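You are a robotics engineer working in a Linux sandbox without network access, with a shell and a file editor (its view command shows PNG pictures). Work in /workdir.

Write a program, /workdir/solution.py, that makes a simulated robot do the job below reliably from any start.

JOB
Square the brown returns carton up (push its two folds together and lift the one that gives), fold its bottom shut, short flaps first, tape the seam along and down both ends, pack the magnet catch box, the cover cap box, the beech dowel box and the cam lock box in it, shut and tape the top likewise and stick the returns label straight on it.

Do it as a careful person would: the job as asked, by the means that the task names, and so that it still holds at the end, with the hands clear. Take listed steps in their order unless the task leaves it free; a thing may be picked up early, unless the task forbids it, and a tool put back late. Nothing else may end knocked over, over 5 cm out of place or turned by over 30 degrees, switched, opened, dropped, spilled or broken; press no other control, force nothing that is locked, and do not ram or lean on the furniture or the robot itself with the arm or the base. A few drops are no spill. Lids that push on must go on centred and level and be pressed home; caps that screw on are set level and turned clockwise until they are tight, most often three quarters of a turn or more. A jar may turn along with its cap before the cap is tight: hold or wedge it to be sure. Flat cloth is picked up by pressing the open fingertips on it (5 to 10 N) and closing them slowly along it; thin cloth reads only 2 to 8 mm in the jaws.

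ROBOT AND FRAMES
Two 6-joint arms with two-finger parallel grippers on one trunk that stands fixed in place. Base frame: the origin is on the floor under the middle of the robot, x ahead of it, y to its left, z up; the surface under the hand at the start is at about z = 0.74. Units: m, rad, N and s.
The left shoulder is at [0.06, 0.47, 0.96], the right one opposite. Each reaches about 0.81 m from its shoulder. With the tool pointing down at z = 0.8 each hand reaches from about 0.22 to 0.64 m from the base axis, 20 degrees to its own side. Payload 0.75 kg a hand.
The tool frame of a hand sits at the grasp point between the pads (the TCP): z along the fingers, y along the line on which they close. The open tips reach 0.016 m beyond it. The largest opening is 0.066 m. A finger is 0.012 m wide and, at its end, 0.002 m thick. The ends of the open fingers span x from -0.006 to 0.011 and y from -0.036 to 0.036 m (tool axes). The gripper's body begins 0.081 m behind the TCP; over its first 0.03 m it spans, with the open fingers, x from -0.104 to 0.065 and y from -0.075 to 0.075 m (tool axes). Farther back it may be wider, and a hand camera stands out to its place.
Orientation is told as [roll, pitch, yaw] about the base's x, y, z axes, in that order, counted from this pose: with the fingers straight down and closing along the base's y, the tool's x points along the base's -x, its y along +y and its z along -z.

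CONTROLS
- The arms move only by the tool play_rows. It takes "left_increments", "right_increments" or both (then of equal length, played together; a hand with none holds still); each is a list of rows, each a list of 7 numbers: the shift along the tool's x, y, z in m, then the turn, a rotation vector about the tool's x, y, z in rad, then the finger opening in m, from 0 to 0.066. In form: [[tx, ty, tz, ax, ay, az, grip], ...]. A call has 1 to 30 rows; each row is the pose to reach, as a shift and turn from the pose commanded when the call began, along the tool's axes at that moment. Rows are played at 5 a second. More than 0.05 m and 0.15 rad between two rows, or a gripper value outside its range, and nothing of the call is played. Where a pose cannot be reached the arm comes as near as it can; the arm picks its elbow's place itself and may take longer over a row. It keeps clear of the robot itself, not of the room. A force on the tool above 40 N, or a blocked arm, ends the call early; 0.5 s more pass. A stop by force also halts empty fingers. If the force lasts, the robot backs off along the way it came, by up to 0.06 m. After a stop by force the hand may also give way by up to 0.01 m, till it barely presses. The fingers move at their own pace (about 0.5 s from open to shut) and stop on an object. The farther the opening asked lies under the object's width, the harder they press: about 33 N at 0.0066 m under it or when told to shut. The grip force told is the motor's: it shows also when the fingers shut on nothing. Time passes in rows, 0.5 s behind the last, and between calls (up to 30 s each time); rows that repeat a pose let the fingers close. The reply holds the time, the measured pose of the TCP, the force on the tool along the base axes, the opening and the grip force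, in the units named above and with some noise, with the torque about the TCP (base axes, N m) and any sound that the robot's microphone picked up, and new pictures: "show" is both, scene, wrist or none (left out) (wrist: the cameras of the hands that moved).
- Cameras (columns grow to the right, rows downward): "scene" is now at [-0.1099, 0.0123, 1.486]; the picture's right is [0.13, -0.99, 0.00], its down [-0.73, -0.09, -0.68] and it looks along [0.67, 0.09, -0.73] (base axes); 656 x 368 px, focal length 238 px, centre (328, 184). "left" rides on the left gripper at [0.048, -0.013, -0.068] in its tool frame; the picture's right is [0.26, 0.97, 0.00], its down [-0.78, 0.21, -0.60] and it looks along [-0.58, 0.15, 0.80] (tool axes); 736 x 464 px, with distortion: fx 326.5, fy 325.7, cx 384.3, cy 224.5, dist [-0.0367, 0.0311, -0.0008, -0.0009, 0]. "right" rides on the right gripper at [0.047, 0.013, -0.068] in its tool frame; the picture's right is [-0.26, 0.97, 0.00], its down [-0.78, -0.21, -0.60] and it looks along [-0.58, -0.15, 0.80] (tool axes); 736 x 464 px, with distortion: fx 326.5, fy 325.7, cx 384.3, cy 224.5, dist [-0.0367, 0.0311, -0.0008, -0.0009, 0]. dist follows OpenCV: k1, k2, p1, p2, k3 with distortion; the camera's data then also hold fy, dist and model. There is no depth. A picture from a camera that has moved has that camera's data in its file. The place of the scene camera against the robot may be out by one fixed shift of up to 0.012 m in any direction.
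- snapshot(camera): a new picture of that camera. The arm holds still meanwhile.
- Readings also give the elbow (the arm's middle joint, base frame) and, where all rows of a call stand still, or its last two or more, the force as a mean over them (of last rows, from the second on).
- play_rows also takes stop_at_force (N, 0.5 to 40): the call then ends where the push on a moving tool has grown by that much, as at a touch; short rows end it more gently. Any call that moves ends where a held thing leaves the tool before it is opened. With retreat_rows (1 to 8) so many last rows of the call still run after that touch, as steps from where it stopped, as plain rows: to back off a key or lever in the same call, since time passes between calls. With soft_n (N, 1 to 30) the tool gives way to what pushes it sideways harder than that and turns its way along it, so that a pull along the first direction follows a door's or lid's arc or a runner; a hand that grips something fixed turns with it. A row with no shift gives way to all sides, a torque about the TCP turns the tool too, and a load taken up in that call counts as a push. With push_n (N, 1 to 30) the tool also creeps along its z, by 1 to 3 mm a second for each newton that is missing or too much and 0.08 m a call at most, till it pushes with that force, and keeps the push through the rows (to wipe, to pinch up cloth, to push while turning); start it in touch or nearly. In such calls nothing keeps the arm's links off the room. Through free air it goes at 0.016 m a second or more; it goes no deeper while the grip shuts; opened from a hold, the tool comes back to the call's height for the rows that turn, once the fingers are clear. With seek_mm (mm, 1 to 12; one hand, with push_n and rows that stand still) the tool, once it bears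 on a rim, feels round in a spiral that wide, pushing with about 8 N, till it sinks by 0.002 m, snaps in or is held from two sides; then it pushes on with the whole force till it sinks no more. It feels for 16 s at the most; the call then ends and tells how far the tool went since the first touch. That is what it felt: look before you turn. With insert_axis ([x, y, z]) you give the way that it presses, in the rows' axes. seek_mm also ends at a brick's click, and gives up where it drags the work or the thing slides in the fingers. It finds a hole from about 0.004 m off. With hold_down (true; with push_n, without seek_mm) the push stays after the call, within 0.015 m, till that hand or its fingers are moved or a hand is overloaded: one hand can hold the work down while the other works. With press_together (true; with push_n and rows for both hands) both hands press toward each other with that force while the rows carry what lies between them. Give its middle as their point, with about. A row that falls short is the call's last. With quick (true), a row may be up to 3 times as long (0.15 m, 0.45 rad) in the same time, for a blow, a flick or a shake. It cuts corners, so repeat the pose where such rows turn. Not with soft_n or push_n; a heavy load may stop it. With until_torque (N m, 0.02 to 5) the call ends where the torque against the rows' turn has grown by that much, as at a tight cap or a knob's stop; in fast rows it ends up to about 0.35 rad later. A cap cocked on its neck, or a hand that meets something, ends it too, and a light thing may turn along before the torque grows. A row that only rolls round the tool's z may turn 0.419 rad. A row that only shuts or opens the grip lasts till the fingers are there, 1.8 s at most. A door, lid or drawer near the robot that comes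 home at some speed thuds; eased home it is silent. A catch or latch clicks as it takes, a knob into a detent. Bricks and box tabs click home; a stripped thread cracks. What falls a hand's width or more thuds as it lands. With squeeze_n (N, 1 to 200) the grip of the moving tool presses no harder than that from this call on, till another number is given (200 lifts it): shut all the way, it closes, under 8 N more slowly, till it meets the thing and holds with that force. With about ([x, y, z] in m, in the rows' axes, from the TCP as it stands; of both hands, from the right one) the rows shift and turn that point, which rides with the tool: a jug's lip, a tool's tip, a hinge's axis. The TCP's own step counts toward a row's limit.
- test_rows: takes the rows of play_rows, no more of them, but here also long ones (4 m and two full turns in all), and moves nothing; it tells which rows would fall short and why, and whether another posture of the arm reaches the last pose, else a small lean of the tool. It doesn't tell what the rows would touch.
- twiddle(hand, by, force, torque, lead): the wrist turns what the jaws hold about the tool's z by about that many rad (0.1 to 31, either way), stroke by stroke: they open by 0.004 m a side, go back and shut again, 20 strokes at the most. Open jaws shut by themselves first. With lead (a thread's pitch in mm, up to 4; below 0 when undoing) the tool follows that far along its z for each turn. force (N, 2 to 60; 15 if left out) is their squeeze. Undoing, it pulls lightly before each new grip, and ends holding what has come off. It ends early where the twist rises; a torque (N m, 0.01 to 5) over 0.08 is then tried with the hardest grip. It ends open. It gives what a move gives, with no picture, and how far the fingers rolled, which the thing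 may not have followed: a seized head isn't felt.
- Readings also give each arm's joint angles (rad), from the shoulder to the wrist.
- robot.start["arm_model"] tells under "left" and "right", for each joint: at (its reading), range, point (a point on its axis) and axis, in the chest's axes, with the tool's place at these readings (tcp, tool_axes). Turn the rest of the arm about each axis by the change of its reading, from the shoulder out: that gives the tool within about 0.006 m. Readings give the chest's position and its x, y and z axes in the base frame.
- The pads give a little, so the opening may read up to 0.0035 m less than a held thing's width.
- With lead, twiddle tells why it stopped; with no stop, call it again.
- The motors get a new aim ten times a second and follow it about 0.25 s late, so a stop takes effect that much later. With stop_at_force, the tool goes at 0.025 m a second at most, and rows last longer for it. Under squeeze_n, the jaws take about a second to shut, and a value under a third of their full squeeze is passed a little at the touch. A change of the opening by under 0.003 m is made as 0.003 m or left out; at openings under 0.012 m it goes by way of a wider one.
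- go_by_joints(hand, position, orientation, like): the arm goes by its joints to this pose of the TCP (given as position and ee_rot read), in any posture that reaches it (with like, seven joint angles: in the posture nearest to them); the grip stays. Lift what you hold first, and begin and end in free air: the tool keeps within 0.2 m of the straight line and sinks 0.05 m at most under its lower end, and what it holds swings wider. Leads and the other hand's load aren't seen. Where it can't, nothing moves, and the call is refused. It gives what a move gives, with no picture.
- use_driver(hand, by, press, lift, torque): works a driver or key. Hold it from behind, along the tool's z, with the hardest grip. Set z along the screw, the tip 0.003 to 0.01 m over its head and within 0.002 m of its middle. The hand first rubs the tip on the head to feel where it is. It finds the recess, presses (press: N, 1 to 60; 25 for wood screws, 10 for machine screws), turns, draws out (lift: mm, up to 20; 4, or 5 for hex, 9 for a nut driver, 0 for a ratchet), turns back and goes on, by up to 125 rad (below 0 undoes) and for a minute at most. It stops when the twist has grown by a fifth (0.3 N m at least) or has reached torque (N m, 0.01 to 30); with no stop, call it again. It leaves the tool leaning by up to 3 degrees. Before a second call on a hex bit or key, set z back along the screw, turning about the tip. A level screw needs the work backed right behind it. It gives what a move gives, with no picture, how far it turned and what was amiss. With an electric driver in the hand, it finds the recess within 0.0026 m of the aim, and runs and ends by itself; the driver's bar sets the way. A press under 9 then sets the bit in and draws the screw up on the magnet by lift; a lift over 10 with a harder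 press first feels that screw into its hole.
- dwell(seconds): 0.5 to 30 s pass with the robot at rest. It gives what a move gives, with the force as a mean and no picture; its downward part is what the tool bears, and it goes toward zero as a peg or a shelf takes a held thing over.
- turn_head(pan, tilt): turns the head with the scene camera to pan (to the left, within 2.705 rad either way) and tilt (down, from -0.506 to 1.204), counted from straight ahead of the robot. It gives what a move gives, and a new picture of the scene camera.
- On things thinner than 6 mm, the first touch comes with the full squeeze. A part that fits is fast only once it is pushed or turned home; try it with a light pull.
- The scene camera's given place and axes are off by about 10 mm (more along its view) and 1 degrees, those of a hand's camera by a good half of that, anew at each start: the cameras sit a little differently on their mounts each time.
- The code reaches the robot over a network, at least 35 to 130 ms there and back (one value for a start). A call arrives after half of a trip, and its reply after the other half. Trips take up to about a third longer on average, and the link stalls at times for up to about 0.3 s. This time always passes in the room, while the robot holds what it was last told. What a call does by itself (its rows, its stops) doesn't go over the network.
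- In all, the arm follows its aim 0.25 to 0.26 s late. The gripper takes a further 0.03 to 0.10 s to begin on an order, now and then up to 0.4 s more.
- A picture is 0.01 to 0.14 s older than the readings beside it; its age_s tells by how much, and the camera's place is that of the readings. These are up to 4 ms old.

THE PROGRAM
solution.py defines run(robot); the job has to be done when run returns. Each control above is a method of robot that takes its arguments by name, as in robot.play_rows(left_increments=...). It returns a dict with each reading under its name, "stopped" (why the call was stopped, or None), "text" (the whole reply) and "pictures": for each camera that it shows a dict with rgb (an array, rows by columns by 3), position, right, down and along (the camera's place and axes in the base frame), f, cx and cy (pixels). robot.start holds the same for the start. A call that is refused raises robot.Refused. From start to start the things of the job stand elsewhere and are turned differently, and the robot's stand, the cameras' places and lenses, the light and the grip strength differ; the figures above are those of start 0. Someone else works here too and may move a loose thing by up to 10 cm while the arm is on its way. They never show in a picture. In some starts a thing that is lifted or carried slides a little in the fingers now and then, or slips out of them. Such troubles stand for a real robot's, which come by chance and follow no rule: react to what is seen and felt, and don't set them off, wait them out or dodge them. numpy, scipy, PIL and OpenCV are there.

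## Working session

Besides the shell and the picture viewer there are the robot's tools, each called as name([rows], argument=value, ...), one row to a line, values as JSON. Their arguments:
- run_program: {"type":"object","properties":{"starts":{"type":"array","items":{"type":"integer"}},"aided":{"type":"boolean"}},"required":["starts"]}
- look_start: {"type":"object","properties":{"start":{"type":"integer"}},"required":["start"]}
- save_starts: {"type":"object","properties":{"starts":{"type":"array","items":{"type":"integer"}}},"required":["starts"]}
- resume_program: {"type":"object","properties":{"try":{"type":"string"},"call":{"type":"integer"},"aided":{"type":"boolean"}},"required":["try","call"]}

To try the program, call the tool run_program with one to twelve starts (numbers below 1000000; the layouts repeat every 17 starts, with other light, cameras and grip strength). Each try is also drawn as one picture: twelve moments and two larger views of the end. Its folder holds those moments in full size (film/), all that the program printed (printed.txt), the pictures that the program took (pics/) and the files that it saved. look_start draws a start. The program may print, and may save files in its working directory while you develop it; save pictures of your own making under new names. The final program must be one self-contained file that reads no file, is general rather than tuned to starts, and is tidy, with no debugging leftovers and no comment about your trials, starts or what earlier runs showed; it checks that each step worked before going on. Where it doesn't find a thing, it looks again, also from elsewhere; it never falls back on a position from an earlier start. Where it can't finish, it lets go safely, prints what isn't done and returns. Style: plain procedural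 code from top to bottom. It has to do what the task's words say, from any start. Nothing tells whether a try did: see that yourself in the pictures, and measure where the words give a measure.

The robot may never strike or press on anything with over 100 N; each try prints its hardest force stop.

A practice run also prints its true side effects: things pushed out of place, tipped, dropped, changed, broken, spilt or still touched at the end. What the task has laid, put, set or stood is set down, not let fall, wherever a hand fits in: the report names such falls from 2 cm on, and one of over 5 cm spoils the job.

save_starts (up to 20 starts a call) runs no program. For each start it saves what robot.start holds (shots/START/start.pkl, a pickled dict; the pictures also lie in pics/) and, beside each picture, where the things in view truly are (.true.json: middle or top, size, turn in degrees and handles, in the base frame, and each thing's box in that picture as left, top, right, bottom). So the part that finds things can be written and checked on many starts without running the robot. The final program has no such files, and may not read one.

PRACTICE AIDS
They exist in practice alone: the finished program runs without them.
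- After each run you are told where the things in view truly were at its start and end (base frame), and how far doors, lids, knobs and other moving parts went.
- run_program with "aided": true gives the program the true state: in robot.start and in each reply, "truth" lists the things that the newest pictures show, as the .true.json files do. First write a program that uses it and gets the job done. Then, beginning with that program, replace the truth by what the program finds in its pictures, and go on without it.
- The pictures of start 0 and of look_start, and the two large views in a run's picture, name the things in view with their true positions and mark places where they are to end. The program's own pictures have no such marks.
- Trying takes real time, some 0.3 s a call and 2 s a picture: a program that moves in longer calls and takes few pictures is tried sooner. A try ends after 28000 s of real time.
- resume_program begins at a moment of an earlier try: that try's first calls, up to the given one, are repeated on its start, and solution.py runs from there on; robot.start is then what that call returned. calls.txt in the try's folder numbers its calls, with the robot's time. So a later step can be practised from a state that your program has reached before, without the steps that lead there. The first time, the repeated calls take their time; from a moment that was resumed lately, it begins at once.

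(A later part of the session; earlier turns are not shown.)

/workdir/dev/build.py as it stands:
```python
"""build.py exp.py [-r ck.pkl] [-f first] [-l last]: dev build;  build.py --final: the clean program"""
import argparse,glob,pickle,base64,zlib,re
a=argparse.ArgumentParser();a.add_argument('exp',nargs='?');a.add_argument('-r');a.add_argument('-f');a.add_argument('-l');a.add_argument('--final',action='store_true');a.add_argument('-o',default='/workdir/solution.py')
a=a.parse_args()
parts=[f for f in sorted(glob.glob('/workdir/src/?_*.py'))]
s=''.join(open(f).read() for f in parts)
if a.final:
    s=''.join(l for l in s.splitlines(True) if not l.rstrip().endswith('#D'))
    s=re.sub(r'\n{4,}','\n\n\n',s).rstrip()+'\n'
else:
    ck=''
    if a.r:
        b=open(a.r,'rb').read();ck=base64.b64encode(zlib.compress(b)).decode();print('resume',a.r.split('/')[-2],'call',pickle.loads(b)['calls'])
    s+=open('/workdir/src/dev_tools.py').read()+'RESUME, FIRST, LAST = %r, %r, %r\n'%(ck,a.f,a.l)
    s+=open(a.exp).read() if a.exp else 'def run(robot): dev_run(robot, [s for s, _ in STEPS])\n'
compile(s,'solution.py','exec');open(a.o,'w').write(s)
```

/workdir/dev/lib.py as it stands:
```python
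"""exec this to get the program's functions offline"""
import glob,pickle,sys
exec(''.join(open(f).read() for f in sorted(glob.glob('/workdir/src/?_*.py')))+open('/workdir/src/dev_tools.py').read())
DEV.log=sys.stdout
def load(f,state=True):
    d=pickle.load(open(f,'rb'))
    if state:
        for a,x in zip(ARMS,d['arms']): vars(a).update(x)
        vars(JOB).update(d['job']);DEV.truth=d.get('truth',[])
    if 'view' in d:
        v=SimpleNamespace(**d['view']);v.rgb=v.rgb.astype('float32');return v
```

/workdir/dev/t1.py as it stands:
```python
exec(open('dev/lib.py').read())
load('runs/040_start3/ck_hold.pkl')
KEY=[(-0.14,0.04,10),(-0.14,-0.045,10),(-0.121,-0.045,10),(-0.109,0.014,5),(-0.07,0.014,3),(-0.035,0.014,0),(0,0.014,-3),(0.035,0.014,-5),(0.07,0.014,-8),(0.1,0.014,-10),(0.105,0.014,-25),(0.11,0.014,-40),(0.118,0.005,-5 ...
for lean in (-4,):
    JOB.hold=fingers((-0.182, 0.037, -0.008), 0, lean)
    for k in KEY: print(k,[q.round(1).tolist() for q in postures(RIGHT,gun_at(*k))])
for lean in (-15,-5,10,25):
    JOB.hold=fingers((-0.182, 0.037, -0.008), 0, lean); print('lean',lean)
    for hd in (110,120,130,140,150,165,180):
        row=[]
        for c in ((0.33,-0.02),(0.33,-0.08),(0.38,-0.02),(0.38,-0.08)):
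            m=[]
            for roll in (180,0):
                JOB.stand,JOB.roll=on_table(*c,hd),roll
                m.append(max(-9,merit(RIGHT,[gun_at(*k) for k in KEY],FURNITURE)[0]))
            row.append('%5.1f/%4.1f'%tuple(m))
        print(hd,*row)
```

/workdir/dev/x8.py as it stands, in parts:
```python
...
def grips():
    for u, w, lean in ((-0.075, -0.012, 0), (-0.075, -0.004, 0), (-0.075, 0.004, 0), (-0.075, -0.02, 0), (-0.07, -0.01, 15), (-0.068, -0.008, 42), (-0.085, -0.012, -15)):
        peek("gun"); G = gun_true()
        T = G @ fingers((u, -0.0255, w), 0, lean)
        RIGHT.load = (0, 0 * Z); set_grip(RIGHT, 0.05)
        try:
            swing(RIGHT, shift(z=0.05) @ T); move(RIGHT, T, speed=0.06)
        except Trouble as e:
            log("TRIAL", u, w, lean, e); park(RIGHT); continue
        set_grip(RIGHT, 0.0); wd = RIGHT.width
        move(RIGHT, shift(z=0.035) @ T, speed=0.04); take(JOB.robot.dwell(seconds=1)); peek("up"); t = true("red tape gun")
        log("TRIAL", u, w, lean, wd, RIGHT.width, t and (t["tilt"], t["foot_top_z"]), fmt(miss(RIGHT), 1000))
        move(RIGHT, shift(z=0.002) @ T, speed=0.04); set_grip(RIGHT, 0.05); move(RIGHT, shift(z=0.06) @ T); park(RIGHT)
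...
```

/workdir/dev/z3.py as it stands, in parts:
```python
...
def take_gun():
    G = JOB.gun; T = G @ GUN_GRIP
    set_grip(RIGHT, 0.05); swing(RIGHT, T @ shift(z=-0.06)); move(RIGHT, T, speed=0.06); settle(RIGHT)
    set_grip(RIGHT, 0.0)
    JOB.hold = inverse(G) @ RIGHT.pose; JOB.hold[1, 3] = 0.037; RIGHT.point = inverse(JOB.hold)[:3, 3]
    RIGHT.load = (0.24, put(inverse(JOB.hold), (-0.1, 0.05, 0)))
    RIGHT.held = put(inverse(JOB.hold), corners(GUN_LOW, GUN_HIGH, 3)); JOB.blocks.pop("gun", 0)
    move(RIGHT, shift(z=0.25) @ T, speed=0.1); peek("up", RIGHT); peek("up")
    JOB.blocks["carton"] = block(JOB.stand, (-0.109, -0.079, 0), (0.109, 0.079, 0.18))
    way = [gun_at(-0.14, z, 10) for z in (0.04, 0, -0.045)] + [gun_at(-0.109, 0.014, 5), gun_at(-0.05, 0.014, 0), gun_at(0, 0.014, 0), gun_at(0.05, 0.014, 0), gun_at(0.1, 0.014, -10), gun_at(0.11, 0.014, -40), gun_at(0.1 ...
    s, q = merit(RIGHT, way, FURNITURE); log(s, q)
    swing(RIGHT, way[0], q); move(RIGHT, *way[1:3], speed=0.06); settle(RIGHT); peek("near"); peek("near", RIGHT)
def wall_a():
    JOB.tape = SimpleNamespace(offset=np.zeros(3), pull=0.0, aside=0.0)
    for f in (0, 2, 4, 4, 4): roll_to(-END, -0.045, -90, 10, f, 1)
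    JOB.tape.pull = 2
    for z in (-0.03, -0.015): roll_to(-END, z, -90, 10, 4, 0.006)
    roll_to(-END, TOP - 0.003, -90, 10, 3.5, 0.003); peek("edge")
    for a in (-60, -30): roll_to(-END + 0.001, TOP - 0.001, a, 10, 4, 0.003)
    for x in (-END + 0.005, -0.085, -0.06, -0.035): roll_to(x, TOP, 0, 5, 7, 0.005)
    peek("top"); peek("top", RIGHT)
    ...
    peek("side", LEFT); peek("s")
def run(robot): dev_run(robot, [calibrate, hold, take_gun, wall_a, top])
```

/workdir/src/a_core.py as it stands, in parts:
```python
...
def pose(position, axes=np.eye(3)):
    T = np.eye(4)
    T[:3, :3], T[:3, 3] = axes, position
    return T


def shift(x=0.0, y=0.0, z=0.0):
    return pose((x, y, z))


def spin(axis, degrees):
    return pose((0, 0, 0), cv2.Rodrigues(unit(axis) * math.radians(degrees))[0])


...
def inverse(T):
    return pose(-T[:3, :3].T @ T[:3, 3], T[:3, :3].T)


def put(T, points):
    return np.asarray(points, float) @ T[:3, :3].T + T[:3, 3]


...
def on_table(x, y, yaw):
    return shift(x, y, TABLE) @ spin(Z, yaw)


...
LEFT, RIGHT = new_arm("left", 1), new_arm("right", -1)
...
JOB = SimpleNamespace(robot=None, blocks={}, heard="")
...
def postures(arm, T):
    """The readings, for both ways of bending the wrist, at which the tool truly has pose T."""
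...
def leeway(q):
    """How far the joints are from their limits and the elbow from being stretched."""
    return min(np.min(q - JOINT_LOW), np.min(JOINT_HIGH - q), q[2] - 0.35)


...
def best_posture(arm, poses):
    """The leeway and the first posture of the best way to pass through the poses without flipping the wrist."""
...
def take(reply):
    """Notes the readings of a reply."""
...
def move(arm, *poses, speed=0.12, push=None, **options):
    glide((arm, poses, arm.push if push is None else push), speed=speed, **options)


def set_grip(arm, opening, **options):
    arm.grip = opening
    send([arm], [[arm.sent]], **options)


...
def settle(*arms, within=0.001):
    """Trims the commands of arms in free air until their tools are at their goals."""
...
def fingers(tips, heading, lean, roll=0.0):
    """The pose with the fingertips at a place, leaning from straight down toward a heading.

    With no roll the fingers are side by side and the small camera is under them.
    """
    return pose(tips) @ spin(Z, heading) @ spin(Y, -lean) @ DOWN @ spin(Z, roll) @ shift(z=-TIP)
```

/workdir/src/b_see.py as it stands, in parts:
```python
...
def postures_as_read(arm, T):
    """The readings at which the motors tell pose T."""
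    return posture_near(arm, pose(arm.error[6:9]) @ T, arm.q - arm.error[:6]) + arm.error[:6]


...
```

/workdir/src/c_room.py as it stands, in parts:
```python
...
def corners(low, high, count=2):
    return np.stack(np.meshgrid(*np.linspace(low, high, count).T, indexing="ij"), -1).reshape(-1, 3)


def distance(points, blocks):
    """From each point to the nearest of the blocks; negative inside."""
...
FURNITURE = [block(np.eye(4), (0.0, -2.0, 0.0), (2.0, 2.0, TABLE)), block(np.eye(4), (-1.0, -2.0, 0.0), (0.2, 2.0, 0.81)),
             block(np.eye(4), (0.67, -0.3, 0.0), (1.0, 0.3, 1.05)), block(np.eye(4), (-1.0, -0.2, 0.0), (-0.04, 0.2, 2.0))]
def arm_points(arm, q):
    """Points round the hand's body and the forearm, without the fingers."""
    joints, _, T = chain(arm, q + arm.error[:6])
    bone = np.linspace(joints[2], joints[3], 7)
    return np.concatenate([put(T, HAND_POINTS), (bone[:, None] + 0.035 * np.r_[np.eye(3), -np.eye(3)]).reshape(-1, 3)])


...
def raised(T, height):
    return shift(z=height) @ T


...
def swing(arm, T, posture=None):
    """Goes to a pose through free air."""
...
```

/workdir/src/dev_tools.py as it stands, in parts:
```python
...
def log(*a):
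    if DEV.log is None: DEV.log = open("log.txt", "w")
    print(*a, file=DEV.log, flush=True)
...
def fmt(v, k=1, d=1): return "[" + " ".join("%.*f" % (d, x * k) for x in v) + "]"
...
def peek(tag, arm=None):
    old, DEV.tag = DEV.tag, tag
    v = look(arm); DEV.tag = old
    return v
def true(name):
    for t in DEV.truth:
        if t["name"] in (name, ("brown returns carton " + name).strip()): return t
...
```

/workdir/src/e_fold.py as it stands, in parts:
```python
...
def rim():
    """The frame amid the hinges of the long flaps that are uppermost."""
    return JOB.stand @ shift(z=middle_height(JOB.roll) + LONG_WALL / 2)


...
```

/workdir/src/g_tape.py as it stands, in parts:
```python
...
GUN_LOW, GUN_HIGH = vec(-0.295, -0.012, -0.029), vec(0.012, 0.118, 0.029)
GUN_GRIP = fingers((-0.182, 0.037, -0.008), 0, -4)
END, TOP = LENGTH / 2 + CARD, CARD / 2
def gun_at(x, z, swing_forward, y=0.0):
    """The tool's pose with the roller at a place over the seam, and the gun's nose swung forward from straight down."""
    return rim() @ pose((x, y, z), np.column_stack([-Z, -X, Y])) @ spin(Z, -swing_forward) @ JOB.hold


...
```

```bash
cd /workdir; sed -i 's/0.037, -0.008), 0, lean)/0.037, -0.008), 0, lean, 180)/; s/for lean in (-4,):/for lean in ():/; s/(-15,-5,10,25)/(-10,0,10)/' dev/t1.py; python3 dev/t1.py; cat dev/lay.py | head -30; ls shots | tr '\n' ' '
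```

```text
lean -10
110  -9.0/-9.0   0.8/-0.2  -9.0/-9.0   0.7/-0.2
120   0.6/-0.2   0.8/-0.2   0.6/-0.2   1.0/-0.2
130   0.2/-0.2   0.2/-0.2   1.0/-0.2   1.0/-0.2
140  -0.6/-0.6  -0.6/-0.6   1.0/-0.2   1.0/-0.2
150  -1.1/-1.1  -1.1/-1.1   0.9/-0.2   0.9/-0.2
165  -0.9/-0.9  -0.9/-0.9   1.0/-0.2   1.0/-0.2
180   0.1/-0.2   0.3/-0.2   0.2/-0.2   0.2/-0.2
lean 0
110  -9.0/-9.0   0.3/-0.1  -9.0/-9.0   0.3/-0.2
120   0.1/-0.3   0.1/ 0.0   0.2/-0.3   1.0/ 0.0
130  -0.8/-0.8  -0.8/-0.8   1.0/ 0.0   1.0/ 0.0
140  -1.2/-1.2  -1.2/-1.2   0.8/ 0.0   0.8/ 0.0
150  -1.7/-1.7  -1.7/-1.7   0.3/ 0.0   0.3/ 0.0
165  -1.8/-1.8  -1.8/-1.8   0.2/ 0.0   0.2/ 0.0
180  -0.7/-0.7  -0.4/-0.4  -0.3/ 0.0   0.1/ 0.0
lean 10
110  -9.0/-9.0  -9.0/-9.0  -9.0/-9.0  -9.0/-9.0
120  -9.0/-9.0  -0.4/-0.4  -9.0/-9.0   0.6/ 0.3
130  -1.5/-1.5  -1.5/-1.5   0.5/ 0.3   0.5/ 0.3
140  -1.1/-1.1  -1.1/-1.1  -0.2/-0.2  -0.2/-0.2
150  -1.1/-1.1  -1.1/-1.1  -0.3/-0.3  -0.3/-0.3
165  -9.0/-2.5  -9.0/-2.5  -0.5/-0.5  -0.5/-0.5
180  -1.7/-1.7  -1.2/-1.2  -9.0/-0.1   0.1/-0.1
import json,glob,pickle,numpy as np,cv2
from PIL import Image
def T(s):
    out={}
    for f in glob.glob(f'/workdir/shots/{s}/pics/*.true.json'):
        for t in json.load(open(f))['things']: out[t['name']]=t
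    return out
def carton(t):
    w=t['brown returns carton left wall'];ax=-np.array(w['axis']);yaw=np.degrees(np.arctan2(ax[1],ax[0]))
    c=np.array(w['centre'][:2])-0.03*np.array([-ax[1],ax[0]])
    return c,yaw
if __name__=='__main__':
  ims=[]
  for s in range(17):
    t=T(s);im=np.full((190,360,3),255,'uint8')
    px=lambda p:(int(180-p[1]*280),int(190-(p[0]-0.1)*280))
    def rect(c,yaw,x0,x1,y0,y1,col):
        a=np.radians(yaw);R=np.array([[np.cos(a),-np.sin(a)],[np.sin(a),np.cos(a)]])
        cv2.polylines(im,[np.array([px(c[:2]+R@np.array(p)) for p in ((x0,y0),(x1,y0),(x1,y1),(x0,y1))])],True,col,1)
    c,yaw=carton(t);rect(c,yaw,-.1265,.1265,-.255,.105,(160,90,20));rect(c,yaw,-.05,.05,-.105,.105,(160,90,20))
    row=[s,c.round(3),round(yaw)]
    for n,v in t.items():
        if n.startswith('brown') or 'size' not in v:continue
        z=v['size'];rect(np.array(v['centre']),v['yaw'],-z[0]/2,z[0]/2,-z[1]/2,z[1]/2,(0,0,200))
        if n in('returns board','returns label','red tape gun'):row+=[n.split()[-1],v['centre'][:2],round(v['yaw'])]
    cv2.line(im,px((.195,1)),px((.195,-1)),(0,0,0));cv2.line(im,px((.1,0)),px((.8,0)),(200,200,200));cv2.putText(im,str(s),(2,14),0,.5,(0,0,0));im[0]=0;im[:,0]=0
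    ims.append(im);print(*row)
  ims+=[ims[0]*0]*3
  Image.fromarray(np.vstack([np.hstack(ims[i:i+4]) for i in range(0,20,4)])).save('dev/v.png')
0 1 10 11 12 13 14 15 16 2 3 4 5 6 7 8 9 
```

```bash
cd /workdir; python3 dev/lay.py; cat > dev/t2.py <<'E'
exec(open('dev/lib.py').read())
load('runs/040_start3/ck_hold.pkl')
KEY=[(-0.14,0.04,10),(-0.14,-0.045,10),(-0.109,0.014,5),(-0.035,0.014,0),(0.035,0.014,-5),(0.1,0.014,-10),(0.11,0.014,-40),(0.118,0.005,-55),(0.121,-0.05,-55),(0.121,-0.05,-70),(0.121,-0.05,-35)]
JOB.hold=fingers((-0.182, 0.037, -0.008), 0, 0,180)
JOB.stand,JOB.roll=on_table(0.38,-0.05,135),0
for k in KEY:
    q=postures(RIGHT,gun_at(*k))[1]; P=arm_points(RIGHT,q); d=distance(P,FURNITURE); print(k,q.round(1),leeway(q).round(2),d.min().round(3),P[d.argmin()].round(3),d.argmin())
E
python3 dev/t2.py
```

```text
0 [ 0.39 -0.04] 2 label [0.514, -0.385] -90 board [0.392, 0.272] -33
1 [0.459 0.054] 8 label [0.517, -0.276] -77 board [0.393, 0.341] -98
2 [ 0.43  -0.004] 2 label [0.551, -0.317] -78 board [0.416, 0.253] -71
3 [0.41  0.005] 0 label [0.514, -0.335] -90 board [0.381, 0.289] 159
4 [ 0.455 -0.047] -1 label [0.532, -0.366] -99 board [0.455, 0.219] 26
5 [ 0.365 -0.015] 27 label [0.501, -0.325] -75 board [0.355, 0.354] 179
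6 [ 0.405 -0.039] 28 label [0.611, -0.362] -82 board [0.54, 0.229] -87
7 [0.41  0.055] 0 label [0.514, -0.285] -90 board [0.508, 0.292] -83
8 [ 0.401 -0.129] -6 label [0.527, -0.41] -103 board [0.369, 0.17] -44
9 [ 0.469 -0.05 ] -16 label [0.606, -0.375] -96 board [0.424, 0.214] 90
10 [0.464 0.055] 13 label [0.476, -0.316] -104 board [0.4, 0.329] -13
11 [ 0.397 -0.028] -2 label [0.497, -0.375] -77 board [0.354, 0.226] 71
12 [0.435 0.002] -7 label [0.484, -0.359] -89 board [0.384, 0.299] 118
13 [ 0.429 -0.068] 6 label [0.573, -0.428] -80 board [0.423, 0.198] -180
14 [ 0.44  -0.074] -19 label [0.558, -0.411] -84 board [0.487, 0.184] -4
15 [0.41  0.105] 0 label [0.514, -0.235] -90 board [0.404, 0.391] 164
16 [ 0.422 -0.034] 1 label [0.56, -0.361] -80 board [0.422, 0.272] -174
(-0.14, 0.04, 10) [ 0.4  0.2  2.1 -0.6 -0.8  0.7] 1.02 0.153 [ 0.519 -0.315  1.067] 2
(-0.14, -0.045, 10) [ 0.4  0.4  2.1 -0.5 -1.   0.5] 0.81 0.152 [ 0.519 -0.315  0.982] 2
(-0.109, 0.014, 5) [ 0.5  0.2  2.2 -0.4 -0.8  0.4] 0.94 0.184 [ 0.486 -0.282  1.053] 2
(-0.035, 0.014, 0) [ 0.8  0.1  2.2  0.  -0.8  0. ] 0.9 0.205 [ 0.241 -0.248  1.011] 78
(0.035, 0.014, -5) [ 1.   0.2  2.2  0.4 -0.8 -0.3] 0.94 0.185 [ 0.28  -0.096  0.976] 132
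(0.1, 0.014, -10) [ 1.3  0.2  2.   0.7 -0.8 -0.7] 0.99 0.142 [ 0.097 -0.239  1.142] 156
(0.11, 0.014, -40) [ 1.5  0.4  1.8  1.  -0.9 -1.4] 0.79 0.081 [ 0.041 -0.048  1.026] 60
(0.118, 0.005, -55) [ 1.6  0.6  1.7  1.  -1.  -1.7] 0.63 0.048 [ 0.008 -0.015  0.977] 60
(0.121, -0.05, -55) [ 1.6  0.7  1.7  1.  -1.1 -1.5] 0.5 0.046 [0.106 0.064 0.856] 24
(0.121, -0.05, -70) [ 1.6  0.9  1.5  1.  -1.1 -1.8] 0.36 0.004 [0.099 0.071 0.814] 24
(0.121, -0.05, -35) [ 1.5  0.6  1.8  0.9 -1.  -1.1] 0.67 0.084 [ 0.044 -0.051  0.973] 60
```

View /workdir/dev/v.png

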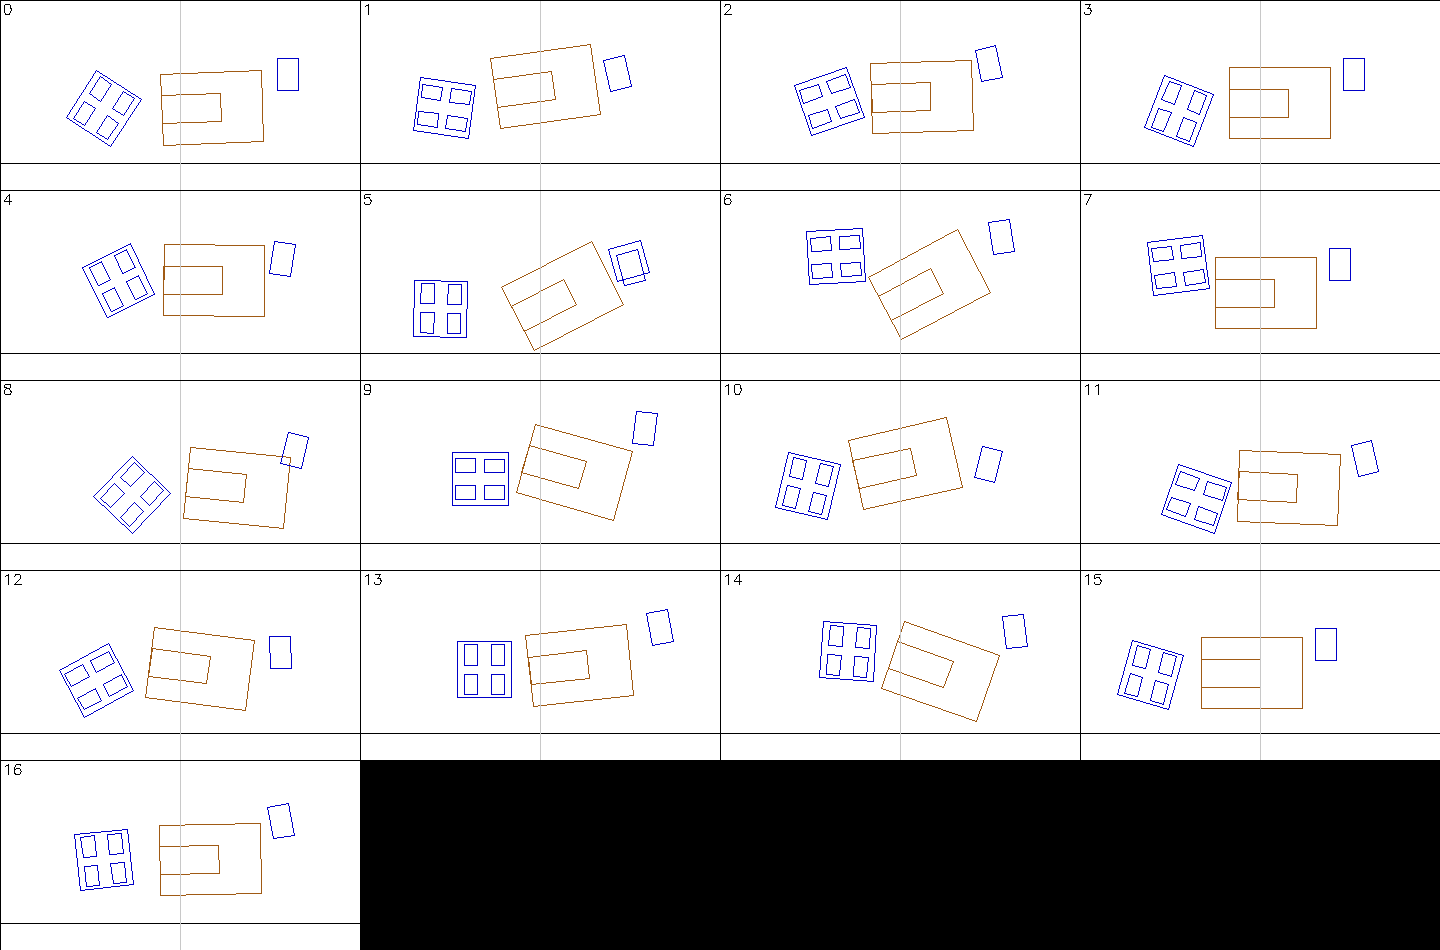

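```bash
cd /workdir; sed -i 's/GUN_GRIP = fingers((-0.182, 0.037, -0.008), 0, -4)/GUN_GRIP = fingers((-0.182, 0.037, -0.008), 0, -3, 180)/' src/g_tape.py
python3 - <<'E'
s=open('dev/z3.py').read()
s=s.replace("""    G = JOB.gun; T = G @ GUN_GRIP
    set_grip(RIGHT, 0.05); swing(RIGHT, T @ shift(z=-0.06)); move(RIGHT, T, speed=0.06); settle(RIGHT)
""","""    for twist in (0, 4, -4, 8, -8, 12, -12):
        G = JOB.gun @ shift(-0.182, 0.037) @ spin(Z, twist) @ shift(0.182, -0.037); T = G @ GUN_GRIP
        room, q = best_posture(RIGHT, [raised(T, 0.06), T])
        if room > 0.04: break
    log(twist, room, q)
    set_grip(RIGHT, 0.05); swing(RIGHT, raised(T, 0.06), q); move(RIGHT, T, speed=0.06); settle(RIGHT)
""").replace("gun_at(0.121, -0.05, -70)","gun_at(0.121, -0.05, -55)")
open('dev/z3.py','w').write(s)
E
python3 dev/build.py dev/z3.py -r runs/040_start3/ck_hold.pkl
```

```text
resume 040_start3 call 172
```

resume_program(try="040_start3", call=172, aided=true)

```text
start 3: the program ran to its end; ended at 320 s after 44 calls; force stops 0; side effects: returns back bottom is still touched; returns front bottom is still touched; returns gun is still touched; picture: runs/048_start3/film.png
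truly, at the start (base frame, m): brown returns carton middle [0.41, 0.005, 0.742], turned -90.0 degrees; magnet catch box middle [0.447, 0.315, 0.767], turned 159.0 degrees; brown returns carton inside top [0.365, 0.005, 0.818], turned -90.0 degrees; cover cap box middle [0.35, 0.353, 0.767], turned 159.0 degrees; beech dowel box middle [0.412, 0.225, 0.767], turned 159.0 degrees; cam lock box middle [0.315, 0.263, 0.767], turned 159.0 degrees; returns label middle [0.514, -0.335, 0.815], turned -90.0 degrees; returns board middle [0.381, 0.289, 0.744], turned 159.0 degrees; brown returns carton back bottom flap middle [0.321, -0.145, 0.751], turned to 0.0 degrees (shut 90.0, open 0.0); brown returns carton front bottom flap middle [0.321, 0.005, 0.742], turned to 0.0 degrees (shut 90.0, open 0.0); brown returns carton back wall middle [0.41, -0.145, 0.751], turned to 178.0 degrees (shut 90.0, open 0.0); brown returns carton left bottom flap middle [0.325, 0.035, 0.748], turned to 0.0 degrees (shut 90.0, open 0.0); brown returns carton left wall middle [0.41, 0.035, 0.748], turned to 2.0 degrees (shut 90.0, open 0.0); brown returns carton back top flap middle [0.499, -0.145, 0.751], turned to 0.0 degrees (shut 90.0, open 0.0); brown returns carton front top flap middle [0.499, 0.005, 0.742], turned to 0.0 degrees (shut 90.0, open 0.0); brown returns carton left top flap middle [0.495, 0.035, 0.748], turned to 0.0 degrees (shut 90.0, open 0.0)
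truly, at the end (base frame, m): brown returns carton middle [0.331, -0.104, 0.868], turned -46.0 degrees; magnet catch box middle [0.447, 0.315, 0.767], turned 159.0 degrees; cover cap box middle [0.35, 0.353, 0.767], turned 159.0 degrees; beech dowel box middle [0.412, 0.225, 0.767], turned 159.0 degrees; cam lock box middle [0.315, 0.263, 0.767], turned 159.0 degrees; returns label middle [0.514, -0.335, 0.815], turned -90.0 degrees; brown returns carton left bottom flap middle [0.338, -0.003, 0.912], turned to 93.0 degrees (shut 90.0, open 0.0); brown returns carton left wall middle [0.313, 0.025, 0.866], turned to 88.1 degrees (shut 90.0, open 0.0); red tape gun middle [0.488, -0.147, 1.033], turned -33.0 degrees; brown returns carton front bottom flap middle [0.357, -0.077, 0.918], turned to 90.4 degrees (shut 90.0, open 0.0); brown returns carton back bottom flap middle [0.416, -0.026, 0.918], turned to 90.5 degrees (shut 90.0, open 0.0); brown returns carton back wall middle [0.444, 0.0, 0.868], turned to 91.9 degrees (shut 90.0, open 0.0); brown returns carton left top flap middle [0.314, 0.024, 0.781], turned to 0.0 degrees (shut 90.0, open 0.0); brown returns carton front top flap middle [0.332, -0.104, 0.779], turned to 1.7 degrees (shut 90.0, open 0.0); brown returns carton back top flap middle [0.445, -0.001, 0.779], turned to 0.5 degrees (shut 90.0, open 0.0); returns board middle [0.381, 0.289, 0.744], turned 159.0 degrees
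truly, parts that move: brown returns carton back bottom flap turns from 90 (shut) to 0 (open) degrees: 0 at the start, 0 to 90.5 on the way, 90.5 at the end; brown returns carton front bottom flap turns from 90 (shut) to 0 (open) degrees: 0 at the start, 0 to 90.4 on the way, 90.4 at the end; brown returns carton back wall turns from 90 (shut) to 0 (open) degrees: 178 at the start, 91.9 to 178 on the way, 91.9 at the end; brown returns carton left bottom flap turns from 90 (shut) to 0 (open) degrees: 0 at the start, 0 to 93.1 on the way, 93 at the end; brown returns carton left wall turns from 90 (shut) to 0 (open) degrees: 2 at the start, 2 to 88.1 on the way, 88.1 at the end; brown returns carton back top flap turns from 90 (shut) to 0 (open) degrees: 0 at the start, -0.9 to 1.3 on the way, 0.5 at the end; brown returns carton front top flap turns from 90 (shut) to 0 (open) degrees: 0 at the start, 0 to 2.2 on the way, 1.7 at the end; brown returns carton left top flap turns from 90 (shut) to 0 (open) degrees: 0 at the start, 0 to 0 on the way, 0 at the end
Traceback (most recent call last):
  File "solution.py", line 1015, in dev_run
    s()
    ~^^
  File "solution.py", line 1075, in wall_a
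    for x in (-END + 0.005, -0.085, -0.06, -0.035): roll_to(x, TOP, 0, 5, 7, 0.005)
                                                    ~~~~~~~^^^^^^^^^^^^^^^^^^^^^^^^
  File "solution.py", line 925, in roll_to
    raise Trouble("the tape gun is stuck")
<run_path>.Trouble: the tape gun is stuck
```

```bash
cd /workdir; dev/lg 048 hold 135 | grep -v "^    [0-9]\|None heard"
```

```text
== hold call 172 t=0 real 0
  v001s_s t=0 K[0.389 -0.054 0.866] x[-0.70 0.71 0.00] z[-0.00 0.00 -1.00] phi=88.0 bb=52 fb=52 ft=2 rb=94
   choose left hold 0.55
  v002s_held t=282 K[0.389 -0.053 0.866] x[-0.70 0.71 0.00] z[-0.00 0.00 -1.00] phi=88.0 bb=90 fb=90 ft=2 lb=93 rb=94
== take_gun call 178 t=282 real 10
8 0.07061577251607298 [-0.05551606  0.2357068   2.0767601   0.00416098  0.87196808  2.97986051]
  v003r_up t=293 
  v004s_up t=293 K[0.389 -0.053 0.867] x[-0.70 0.72 -0.00] z[0.00 -0.00 -1.00] phi=88.1 bb=90 fb=90 ft=2 lb=93
1.0 [ 0.35544123  0.07358719  1.97069982 -0.6791984  -0.66710429  0.80768334]
    route 2 0.002 [0.119 0.032]
    refused [ 0.4  0.1  2.  -0.7 -0.7  0.8]
    refused [ 0.4  0.1  2.  -0.7 -0.7  0.8]
  v005s_near t=302 K[0.389 -0.053 0.867] x[-0.70 0.72 -0.00] z[0.00 -0.00 -1.00] phi=88.1 bb=90 fb=90 lb=93
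  v006r_near t=302 
== wall_a call 195 t=302 real 51
  R [-121 0 -45] off [-1.6 2.4 -6.9] pull 0.0 aside 0.0 o [0.0 0.0 0.0] w21.6 
  R [-122 0 -45] off [6.5 1.0 -3.6] pull 1.7 aside -0.6 o [-0.8 0.0 0.0] w21.6 
  R [-119 0 -45] off [4.8 -0.3 4.3] pull 2.6 aside -0.9 o [2.5 0.0 -0.0] w21.6 
  R [-116 0 -45] off [3.0 -0.7 5.4] pull 1.5 aside -0.8 o [4.8 0.0 -0.0] w21.6 
  R [-115 0 -45] off [2.1 -0.1 2.6] pull 0.2 aside -0.6 o [6.3 0.0 -0.0] w21.6 
  R [-114 0 -30] off [1.5 -1.8 2.2] pull 2.0 aside -0.6 o [7.4 0.0 -0.0] w21.6 
  R [-113 0 -15] off [1.1 -2.0 -2.0] pull 1.4 aside -0.1 o [8.1 0.0 -0.0] w21.6 
  R [-112 0 -1] off [0.7 -1.3 -1.4] pull 1.9 aside 0.4 o [8.7 0.0 -0.0] w21.6 
  v007s_edge t=310 K[0.388 -0.052 0.867] x[-0.70 0.71 -0.01] z[0.01 -0.01 -1.00] phi=88.1 bb=90 fb=90 lb=93
  R [-109 0 7] off [0.5 0.3 -6.6] pull 2.3 aside 0.7 o [9.0 0.0 -0.0] w21.8 
  R [-109 0 7] off [4.0 -0.5 -3.7] pull 3.6 aside 0.6 o [9.0 0.0 -0.0] w22.2 
  R [-105 0 11] off [1.5 0.8 -6.3] pull 3.9 aside 0.8 o [9.0 0.0 -0.0] w22.4 
  R [-95 0 14] off [-4.7 10.5 -30.1] pull 4.4 aside 0.6 o [9.0 0.0 -0.0] w22.4 
  R [-76 0 2] off [-4.1 9.4 -25.3] pull 5.6 aside -2.1 o [9.0 0.0 -12.0] w24.4  rip
  R [-51 0 2] off [-6.7 6.8 -24.3] pull 6.6 aside -4.4 o [9.0 0.0 -12.0] w26.8 
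  R [-51 0 2] off [-5.5 7.2 -23.9] pull 7.0 aside -5.0 o [9.0 0.0 -12.0] w26.6 
  R [-51 0 2] off [-5.5 7.2 -23.9] pull 7.0 aside -5.0 o [9.0 0.0 -12.0] w26.6 
  R [-51 0 2] off [-5.5 7.2 -23.9] pull 7.0 aside -5.0 o [9.0 0.0 -12.0] w26.6 
  R [-51 0 2] off [-5.5 7.0 -22.8] pull 7.0 aside -5.0 o [9.0 0.0 -12.0] w26.8 
Traceback (most recent call last):
  File "solution.py", line 1015, in dev_run
    s()
    ~^^
  File "solution.py", line 1075, in wall_a
    for x in (-END + 0.005, -0.085, -0.06, -0.035): roll_to(x, TOP, 0, 5, 7, 0.005)
                                                    ~~~~~~~^^^^^^^^^^^^^^^^^^^^^^^^
  File "solution.py", line 925, in roll_to
    raise Trouble("the tape gun is stuck")
<run_path>.Trouble: the tape gun is stuck
```

```bash
cd /workdir; cat > dev/t1.py <<'E'
exec(open('dev/lib.py').read())
for f in sorted(glob.glob('runs/%s_start3/v*.pkl'%sys.argv[1])):
    v=load(f); t=true('red tape gun')
    if t and hasattr(JOB,'hold'):
        G=RIGHT.pose@inverse(JOB.hold); c=put(inverse(G),t['centre']); h=put(inverse(G),t['handles'][0])
        print(f[-14:], fmt(c,1000), fmt(h,1000), t['yaw'],t.get('tilt'),t['foot_top_z'], put(G,corners(GUN_LOW,GUN_HIGH))[:,2].min().round(3))
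E
python3 dev/t1.py 048;python3 dev/t1.py 046; python3 dev/t1.py 040 | head -3; python3 dev/mont.py runs/048_start3/v006r_near.pkl runs/048_start3/v007s_edge.pkl runs/048_start3/film/11*.png runs/048_start3/film/10*.png -c 2 -s 1
```

```text
3/v003r_up.pkl [-139.6 52.5 -5.1] [-232.8 36.8 7.1] 8.0 8 [0.963, 1.063] 0.989
3/v004s_up.pkl [-139.6 52.5 -5.1] [-232.8 36.8 7.1] 8.0 8 [0.963, 1.063] 0.989
v005s_near.pkl [-138.9 57.2 -5.3] [-232.2 39.5 7.6] 98.0 97 [0.835, 1.164] 0.84
v006r_near.pkl [-138.9 57.2 -5.3] [-232.2 39.5 7.6] 98.0 97 [0.835, 1.164] 0.84
v007s_edge.pkl [-139.9 57.5 -6.2] [-232.1 39.0 7.2] 97.0 98 [0.876, 1.206] 0.88
t3/v001s_s.pkl [-137.6 56.7 1.0] [-231.6 38.4 0.0] -86.0 90 [0.85, 1.159] 0.854
3/v002r_on.pkl [-141.9 54.7 0.2] [-235.2 35.6 0.1] -45.0 90 [0.875, 1.191] 0.875
3/v003s_on.pkl [-141.9 54.7 0.2] [-235.2 35.6 0.1] -45.0 90 [0.875, 1.191] 0.875
3/v016r_up.pkl [-139.6 52.8 1.3] [-233.4 35.0 0.9] 0.0 1 [0.985, 1.048] 0.984
3/v017s_up.pkl [-139.6 52.8 1.3] [-233.4 35.0 0.9] 0.0 1 [0.985, 1.048] 0.984
```

View /workdir/dev/v.png

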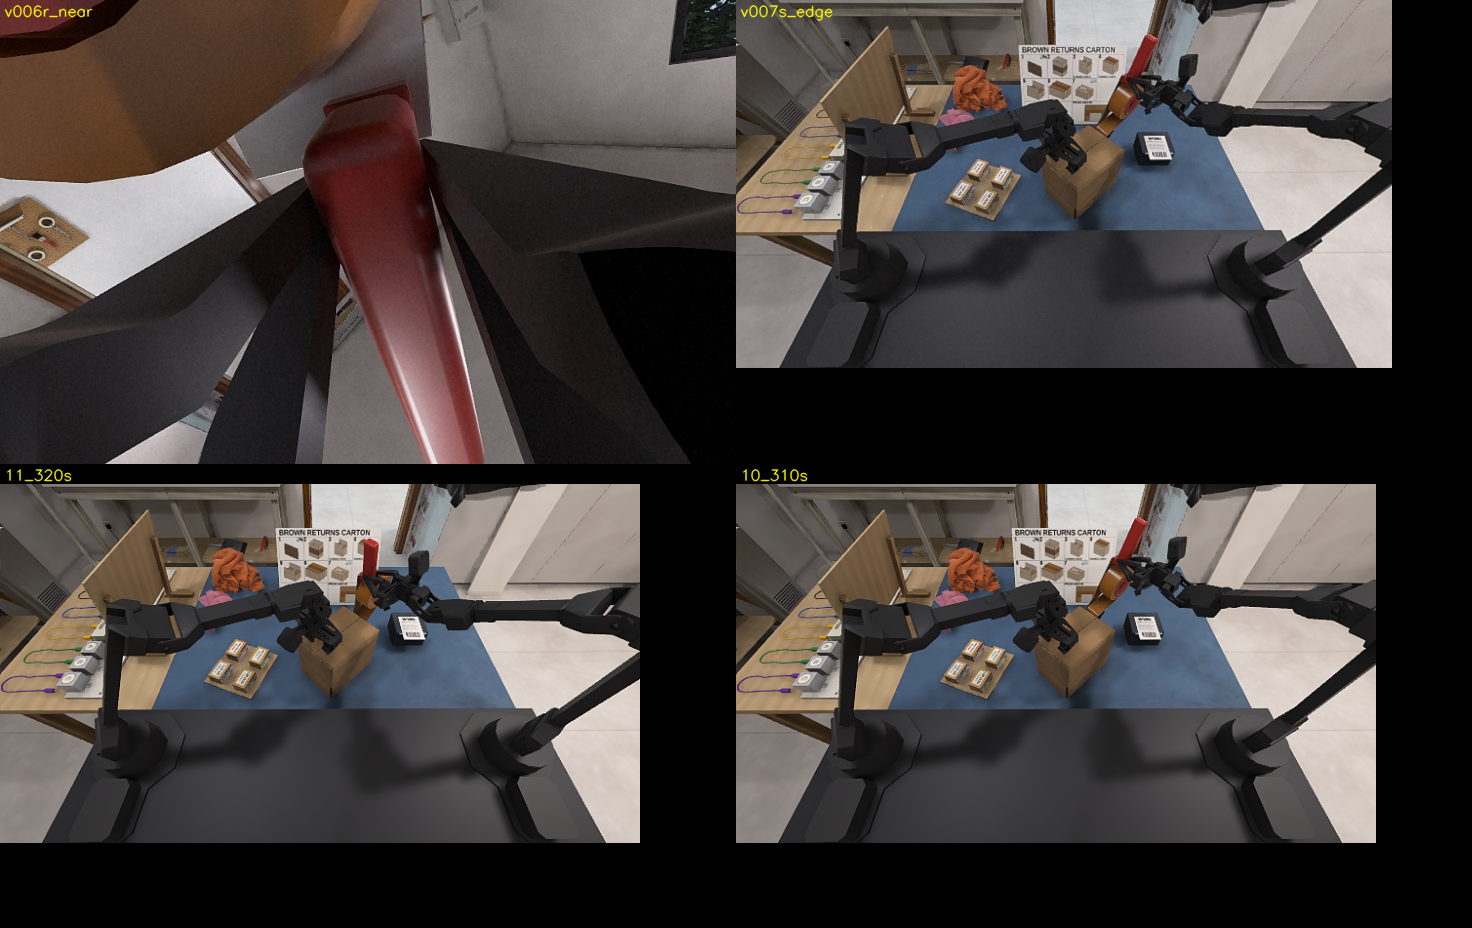

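```bash
cd /workdir; dev/lg 048 take_gun 135 | head -12; dev/lg 040 take_gun 135 | head -8; cat dev/x8.py | head -40; grep -l "grip_test\|def grips" dev/x*.py
```

```text
== take_gun call 178 t=282 real 10
8 0.07061577251607298 [-0.05551606  0.2357068   2.0767601   0.00416098  0.87196808  2.97986051]
    179 r p[0.268 -0.421 1.057] e[-1.4 -1.2 -3.1] r[-0.5 0.7 -0.1] f[5 2 2] w49.8 q[0.2 -0.7 2.2 0.1 1.3 -0.2]
    180 r p[0.400 -0.488 0.823] e[0.9 -0.5 1.7] r[-0.3 -0.2 0.3] f[-6 0 3] w49.8 q[-0.1 0.2 2.1 -0.0 0.9 3.0]
    181 r p[0.398 -0.489 0.762] e[-0.8 -1.3 0.6] r[-0.1 -0.4 -0.1] f[2 -0 3] w49.8 q[-0.1 0.4 2.1 -0.0 0.7 3.0]
    182 r p[0.400 -0.486 0.762] e[1.4 1.4 0.7] r[0.3 0.0 0.2] f[-6 0 2] w49.8 q[-0.1 0.4 2.1 0.0 0.7 3.0]
    183 r p[0.398 -0.487 0.761] e[-0.4 0.0 -0.1] r[-0.1 0.2 -0.2] f[2 -0 2] w49.8 q[-0.1 0.4 2.1 -0.0 0.7 3.0]
    184 r p[0.396 -0.488 0.760] e[-2.5 -0.3 -1.2] r[-0.1 0.4 -0.4] f[4 0 6] w22.8 q[-0.1 0.4 2.1 0.0 0.7 3.0]
    185 r p[0.399 -0.488 1.009] e[0.0 -0.4 -2.2] r[0.1 0.3 -0.1] f[1 -0 -8] w21.6 q[-0.1 -0.0 1.7 0.0 1.5 3.0]
  v003r_up t=293 
  v004s_up t=293 K[0.389 -0.053 0.867] x[-0.70 0.72 -0.00] z[0.00 -0.00 -1.00] phi=88.1 bb=90 fb=90 ft=2 lb=93
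1.0 [ 0.35544123  0.07358719  1.97069982 -0.6791984  -0.66710429  0.80768334]
== take_gun call 179 t=281 real 59
    180 r p[0.269 -0.421 1.058] e[-1.1 -1.2 -2.4] r[-0.5 0.6 -0.1] f[0 -0 -1] w49.8 q[0.2 -0.7 2.2 0.1 1.3 -0.2]
    181 r p[0.387 -0.488 0.822] e[-0.5 -0.2 1.6] r[-0.3 -0.2 0.2] f[0 0 3] w49.8 q[-0.1 0.1 2.3 0.0 0.6 -0.1]
    182 r p[0.399 -0.487 0.763] e[0.8 0.1 1.5] r[-0.0 -0.2 0.0] f[-5 -0 4] w49.8 q[-0.1 0.3 2.3 0.0 0.4 -0.1]
    183 r p[0.401 -0.487 0.762] e[2.3 0.2 1.3] r[0.0 -0.5 0.1] f[-4 -1 5] w21.6 q[-0.1 0.3 2.3 0.0 0.4 -0.1]
    184 r p[0.397 -0.489 1.010] e[-0.8 -1.0 -1.3] r[-0.3 0.3 -0.3] f[2 0 -8] w21.6 q[-0.1 -0.2 1.9 0.0 1.2 -0.0]
  v016r_up t=291 
  v017s_up t=291 K[0.389 -0.052 0.867] x[-0.70 0.71 -0.01] z[0.00 -0.01 -1.00] phi=88.0 bb=90 fb=90 lb=93
def gun_true():
    t = true("red tape gun")
    return pose(t["centre"]) @ spin(Z, t["yaw"]) @ shift(0.0343, 0.008)
def grips():
    for u, w, lean in ((-0.075, -0.012, 0), (-0.075, -0.004, 0), (-0.075, 0.004, 0), (-0.075, -0.02, 0), (-0.07, -0.01, 15), (-0.068, -0.008, 42), (-0.085, -0.012, -15)):
        peek("gun"); G = gun_true()
        T = G @ fingers((u, -0.0255, w), 0, lean)
        RIGHT.load = (0, 0 * Z); set_grip(RIGHT, 0.05)
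        try:
            swing(RIGHT, shift(z=0.05) @ T); move(RIGHT, T, speed=0.06)
        except Trouble as e:
            log("TRIAL", u, w, lean, e); park(RIGHT); continue
        set_grip(RIGHT, 0.0); wd = RIGHT.width
        move(RIGHT, shift(z=0.035) @ T, speed=0.04); take(JOB.robot.dwell(seconds=1)); peek("up"); t = true("red tape gun")
        log("TRIAL", u, w, lean, wd, RIGHT.width, t and (t["tilt"], t["foot_top_z"]), fmt(miss(RIGHT), 1000))
        move(RIGHT, shift(z=0.002) @ T, speed=0.04); set_grip(RIGHT, 0.05); move(RIGHT, shift(z=0.06) @ T); park(RIGHT)
def run(robot): dev_run(robot, [calibrate, grips])
dev/x8.py
```

```bash
cd /workdir; python3 - <<'E'
s=open('dev/z3.py').read()
s=s.replace("""    set_grip(RIGHT, 0.0)
""","""    set_grip(RIGHT, 0.0); take(JOB.robot.dwell(seconds=1)); log(RIGHT.width); set_grip(RIGHT, 0.032); set_grip(RIGHT, 0.0); take(JOB.robot.dwell(seconds=0.5)); log(RIGHT.width)
""")
s=s.replace("""    move(RIGHT, shift(z=0.25) @ T, speed=0.1); peek("up", RIGHT); peek("up")
""","""    peek("low", RIGHT); move(RIGHT, shift(z=0.03) @ T, speed=0.04); move(RIGHT, shift(z=0.25) @ T, speed=0.1); peek("up", RIGHT); peek("up"); log(true("red tape gun"))
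""")
i=s.index("def wall_a"); j=s.index("def top")
s=s[:i]+'''def rl(tag):
    G = inverse(rim()) @ RIGHT.pose @ inverse(JOB.hold)
    e5 = (postures_as_read(RIGHT, RIGHT.sent) - RIGHT.q)[5]
    log("  R", tag, fmt(G[:3, 3], 1000), "a=%.1f" % math.degrees(math.atan2(G[0, 0], -G[2, 0])), "w%.1f" % (RIGHT.width * 1000), "e5 %.0f" % (e5 * 1000), JOB.heard[-4:]); h = "rip" in JOB.heard; JOB.heard = ""; return h
def wall_a():
    t = JOB.stand[:3, 0]
    for f in (1, 2, 3, 4, 5, 6, 7):
        move(RIGHT, gun_at(-0.117, -0.05, 15), push=0 * t, speed=0.03)
        move(RIGHT, RIGHT.goal, push=f * t); rl(f)
        move(RIGHT, gun_at(-0.117, -0.032, 15), speed=0.03)
        if rl("up"): break
        move(RIGHT, RIGHT.goal, push=0 * t)
    peek("stuck")
'''+s[j:]
s=s.replace("wall_a, top]","wall_a]")
open('dev/z3.py','w').write(s)
E
python3 dev/build.py dev/z3.py -r runs/048_start3/ck_take_gun.pkl
```

```text
resume 048_start3 call 178
```

resume_program(try="048_start3", call=178, aided=true)

```text
start 3: the program ran to its end; ended at 326 s after 43 calls; force stops 0; side effects: returns back bottom is still touched; returns front bottom is still touched; returns gun is still touched; picture: runs/049_start3/film.png
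truly, at the start (base frame, m): brown returns carton middle [0.41, 0.005, 0.742], turned -90.0 degrees; magnet catch box middle [0.447, 0.315, 0.767], turned 159.0 degrees; brown returns carton inside top [0.365, 0.005, 0.818], turned -90.0 degrees; cover cap box middle [0.35, 0.353, 0.767], turned 159.0 degrees; beech dowel box middle [0.412, 0.225, 0.767], turned 159.0 degrees; cam lock box middle [0.315, 0.263, 0.767], turned 159.0 degrees; returns label middle [0.514, -0.335, 0.815], turned -90.0 degrees; returns board middle [0.381, 0.289, 0.744], turned 159.0 degrees; brown returns carton back bottom flap middle [0.321, -0.145, 0.751], turned to 0.0 degrees (shut 90.0, open 0.0); brown returns carton front bottom flap middle [0.321, 0.005, 0.742], turned to 0.0 degrees (shut 90.0, open 0.0); brown returns carton back wall middle [0.41, -0.145, 0.751], turned to 178.0 degrees (shut 90.0, open 0.0); brown returns carton left bottom flap middle [0.325, 0.035, 0.748], turned to 0.0 degrees (shut 90.0, open 0.0); brown returns carton left wall middle [0.41, 0.035, 0.748], turned to 2.0 degrees (shut 90.0, open 0.0); brown returns carton back top flap middle [0.499, -0.145, 0.751], turned to 0.0 degrees (shut 90.0, open 0.0); brown returns carton front top flap middle [0.499, 0.005, 0.742], turned to 0.0 degrees (shut 90.0, open 0.0); brown returns carton left top flap middle [0.495, 0.035, 0.748], turned to 0.0 degrees (shut 90.0, open 0.0)
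truly, at the end (base frame, m): brown returns carton middle [0.332, -0.105, 0.867], turned -46.0 degrees; magnet catch box middle [0.447, 0.315, 0.767], turned 159.0 degrees; cover cap box middle [0.35, 0.353, 0.767], turned 159.0 degrees; beech dowel box middle [0.412, 0.225, 0.767], turned 159.0 degrees; cam lock box middle [0.315, 0.263, 0.767], turned 159.0 degrees; returns label middle [0.514, -0.335, 0.815], turned -90.0 degrees; brown returns carton left bottom flap middle [0.339, -0.004, 0.911], turned to 93.0 degrees (shut 90.0, open 0.0); red tape gun middle [0.536, -0.198, 0.999], turned 120.0 degrees; brown returns carton left wall middle [0.314, 0.024, 0.866], turned to 88.1 degrees (shut 90.0, open 0.0); brown returns carton front bottom flap middle [0.359, -0.078, 0.917], turned to 90.4 degrees (shut 90.0, open 0.0); brown returns carton back bottom flap middle [0.417, -0.027, 0.917], turned to 90.5 degrees (shut 90.0, open 0.0); brown returns carton back wall middle [0.445, -0.001, 0.867], turned to 91.9 degrees (shut 90.0, open 0.0); brown returns carton left top flap middle [0.314, 0.024, 0.781], turned to 0.0 degrees (shut 90.0, open 0.0); brown returns carton front top flap middle [0.333, -0.104, 0.778], turned to 1.4 degrees (shut 90.0, open 0.0); brown returns carton back top flap middle [0.445, -0.001, 0.778], turned to 0.8 degrees (shut 90.0, open 0.0); label feeder middle [0.54, -0.335, 0.777], turned -90.0 degrees
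truly, parts that move: brown returns carton back bottom flap turns from 90 (shut) to 0 (open) degrees: 0 at the start, 0 to 90.5 on the way, 90.5 at the end; brown returns carton front bottom flap turns from 90 (shut) to 0 (open) degrees: 0 at the start, 0 to 90.4 on the way, 90.4 at the end; brown returns carton back wall turns from 90 (shut) to 0 (open) degrees: 178 at the start, 91.9 to 178 on the way, 91.9 at the end; brown returns carton left bottom flap turns from 90 (shut) to 0 (open) degrees: 0 at the start, 0 to 93 on the way, 93 at the end; brown returns carton left wall turns from 90 (shut) to 0 (open) degrees: 2 at the start, 2 to 88.1 on the way, 88.1 at the end; brown returns carton back top flap turns from 90 (shut) to 0 (open) degrees: 0 at the start, 0 to 0.8 on the way, 0.8 at the end; brown returns carton front top flap turns from 90 (shut) to 0 (open) degrees: 0 at the start, 0 to 2.1 on the way, 1.4 at the end; brown returns carton left top flap turns from 90 (shut) to 0 (open) degrees: 0 at the start, 0 to 0 on the way, 0 at the end
```

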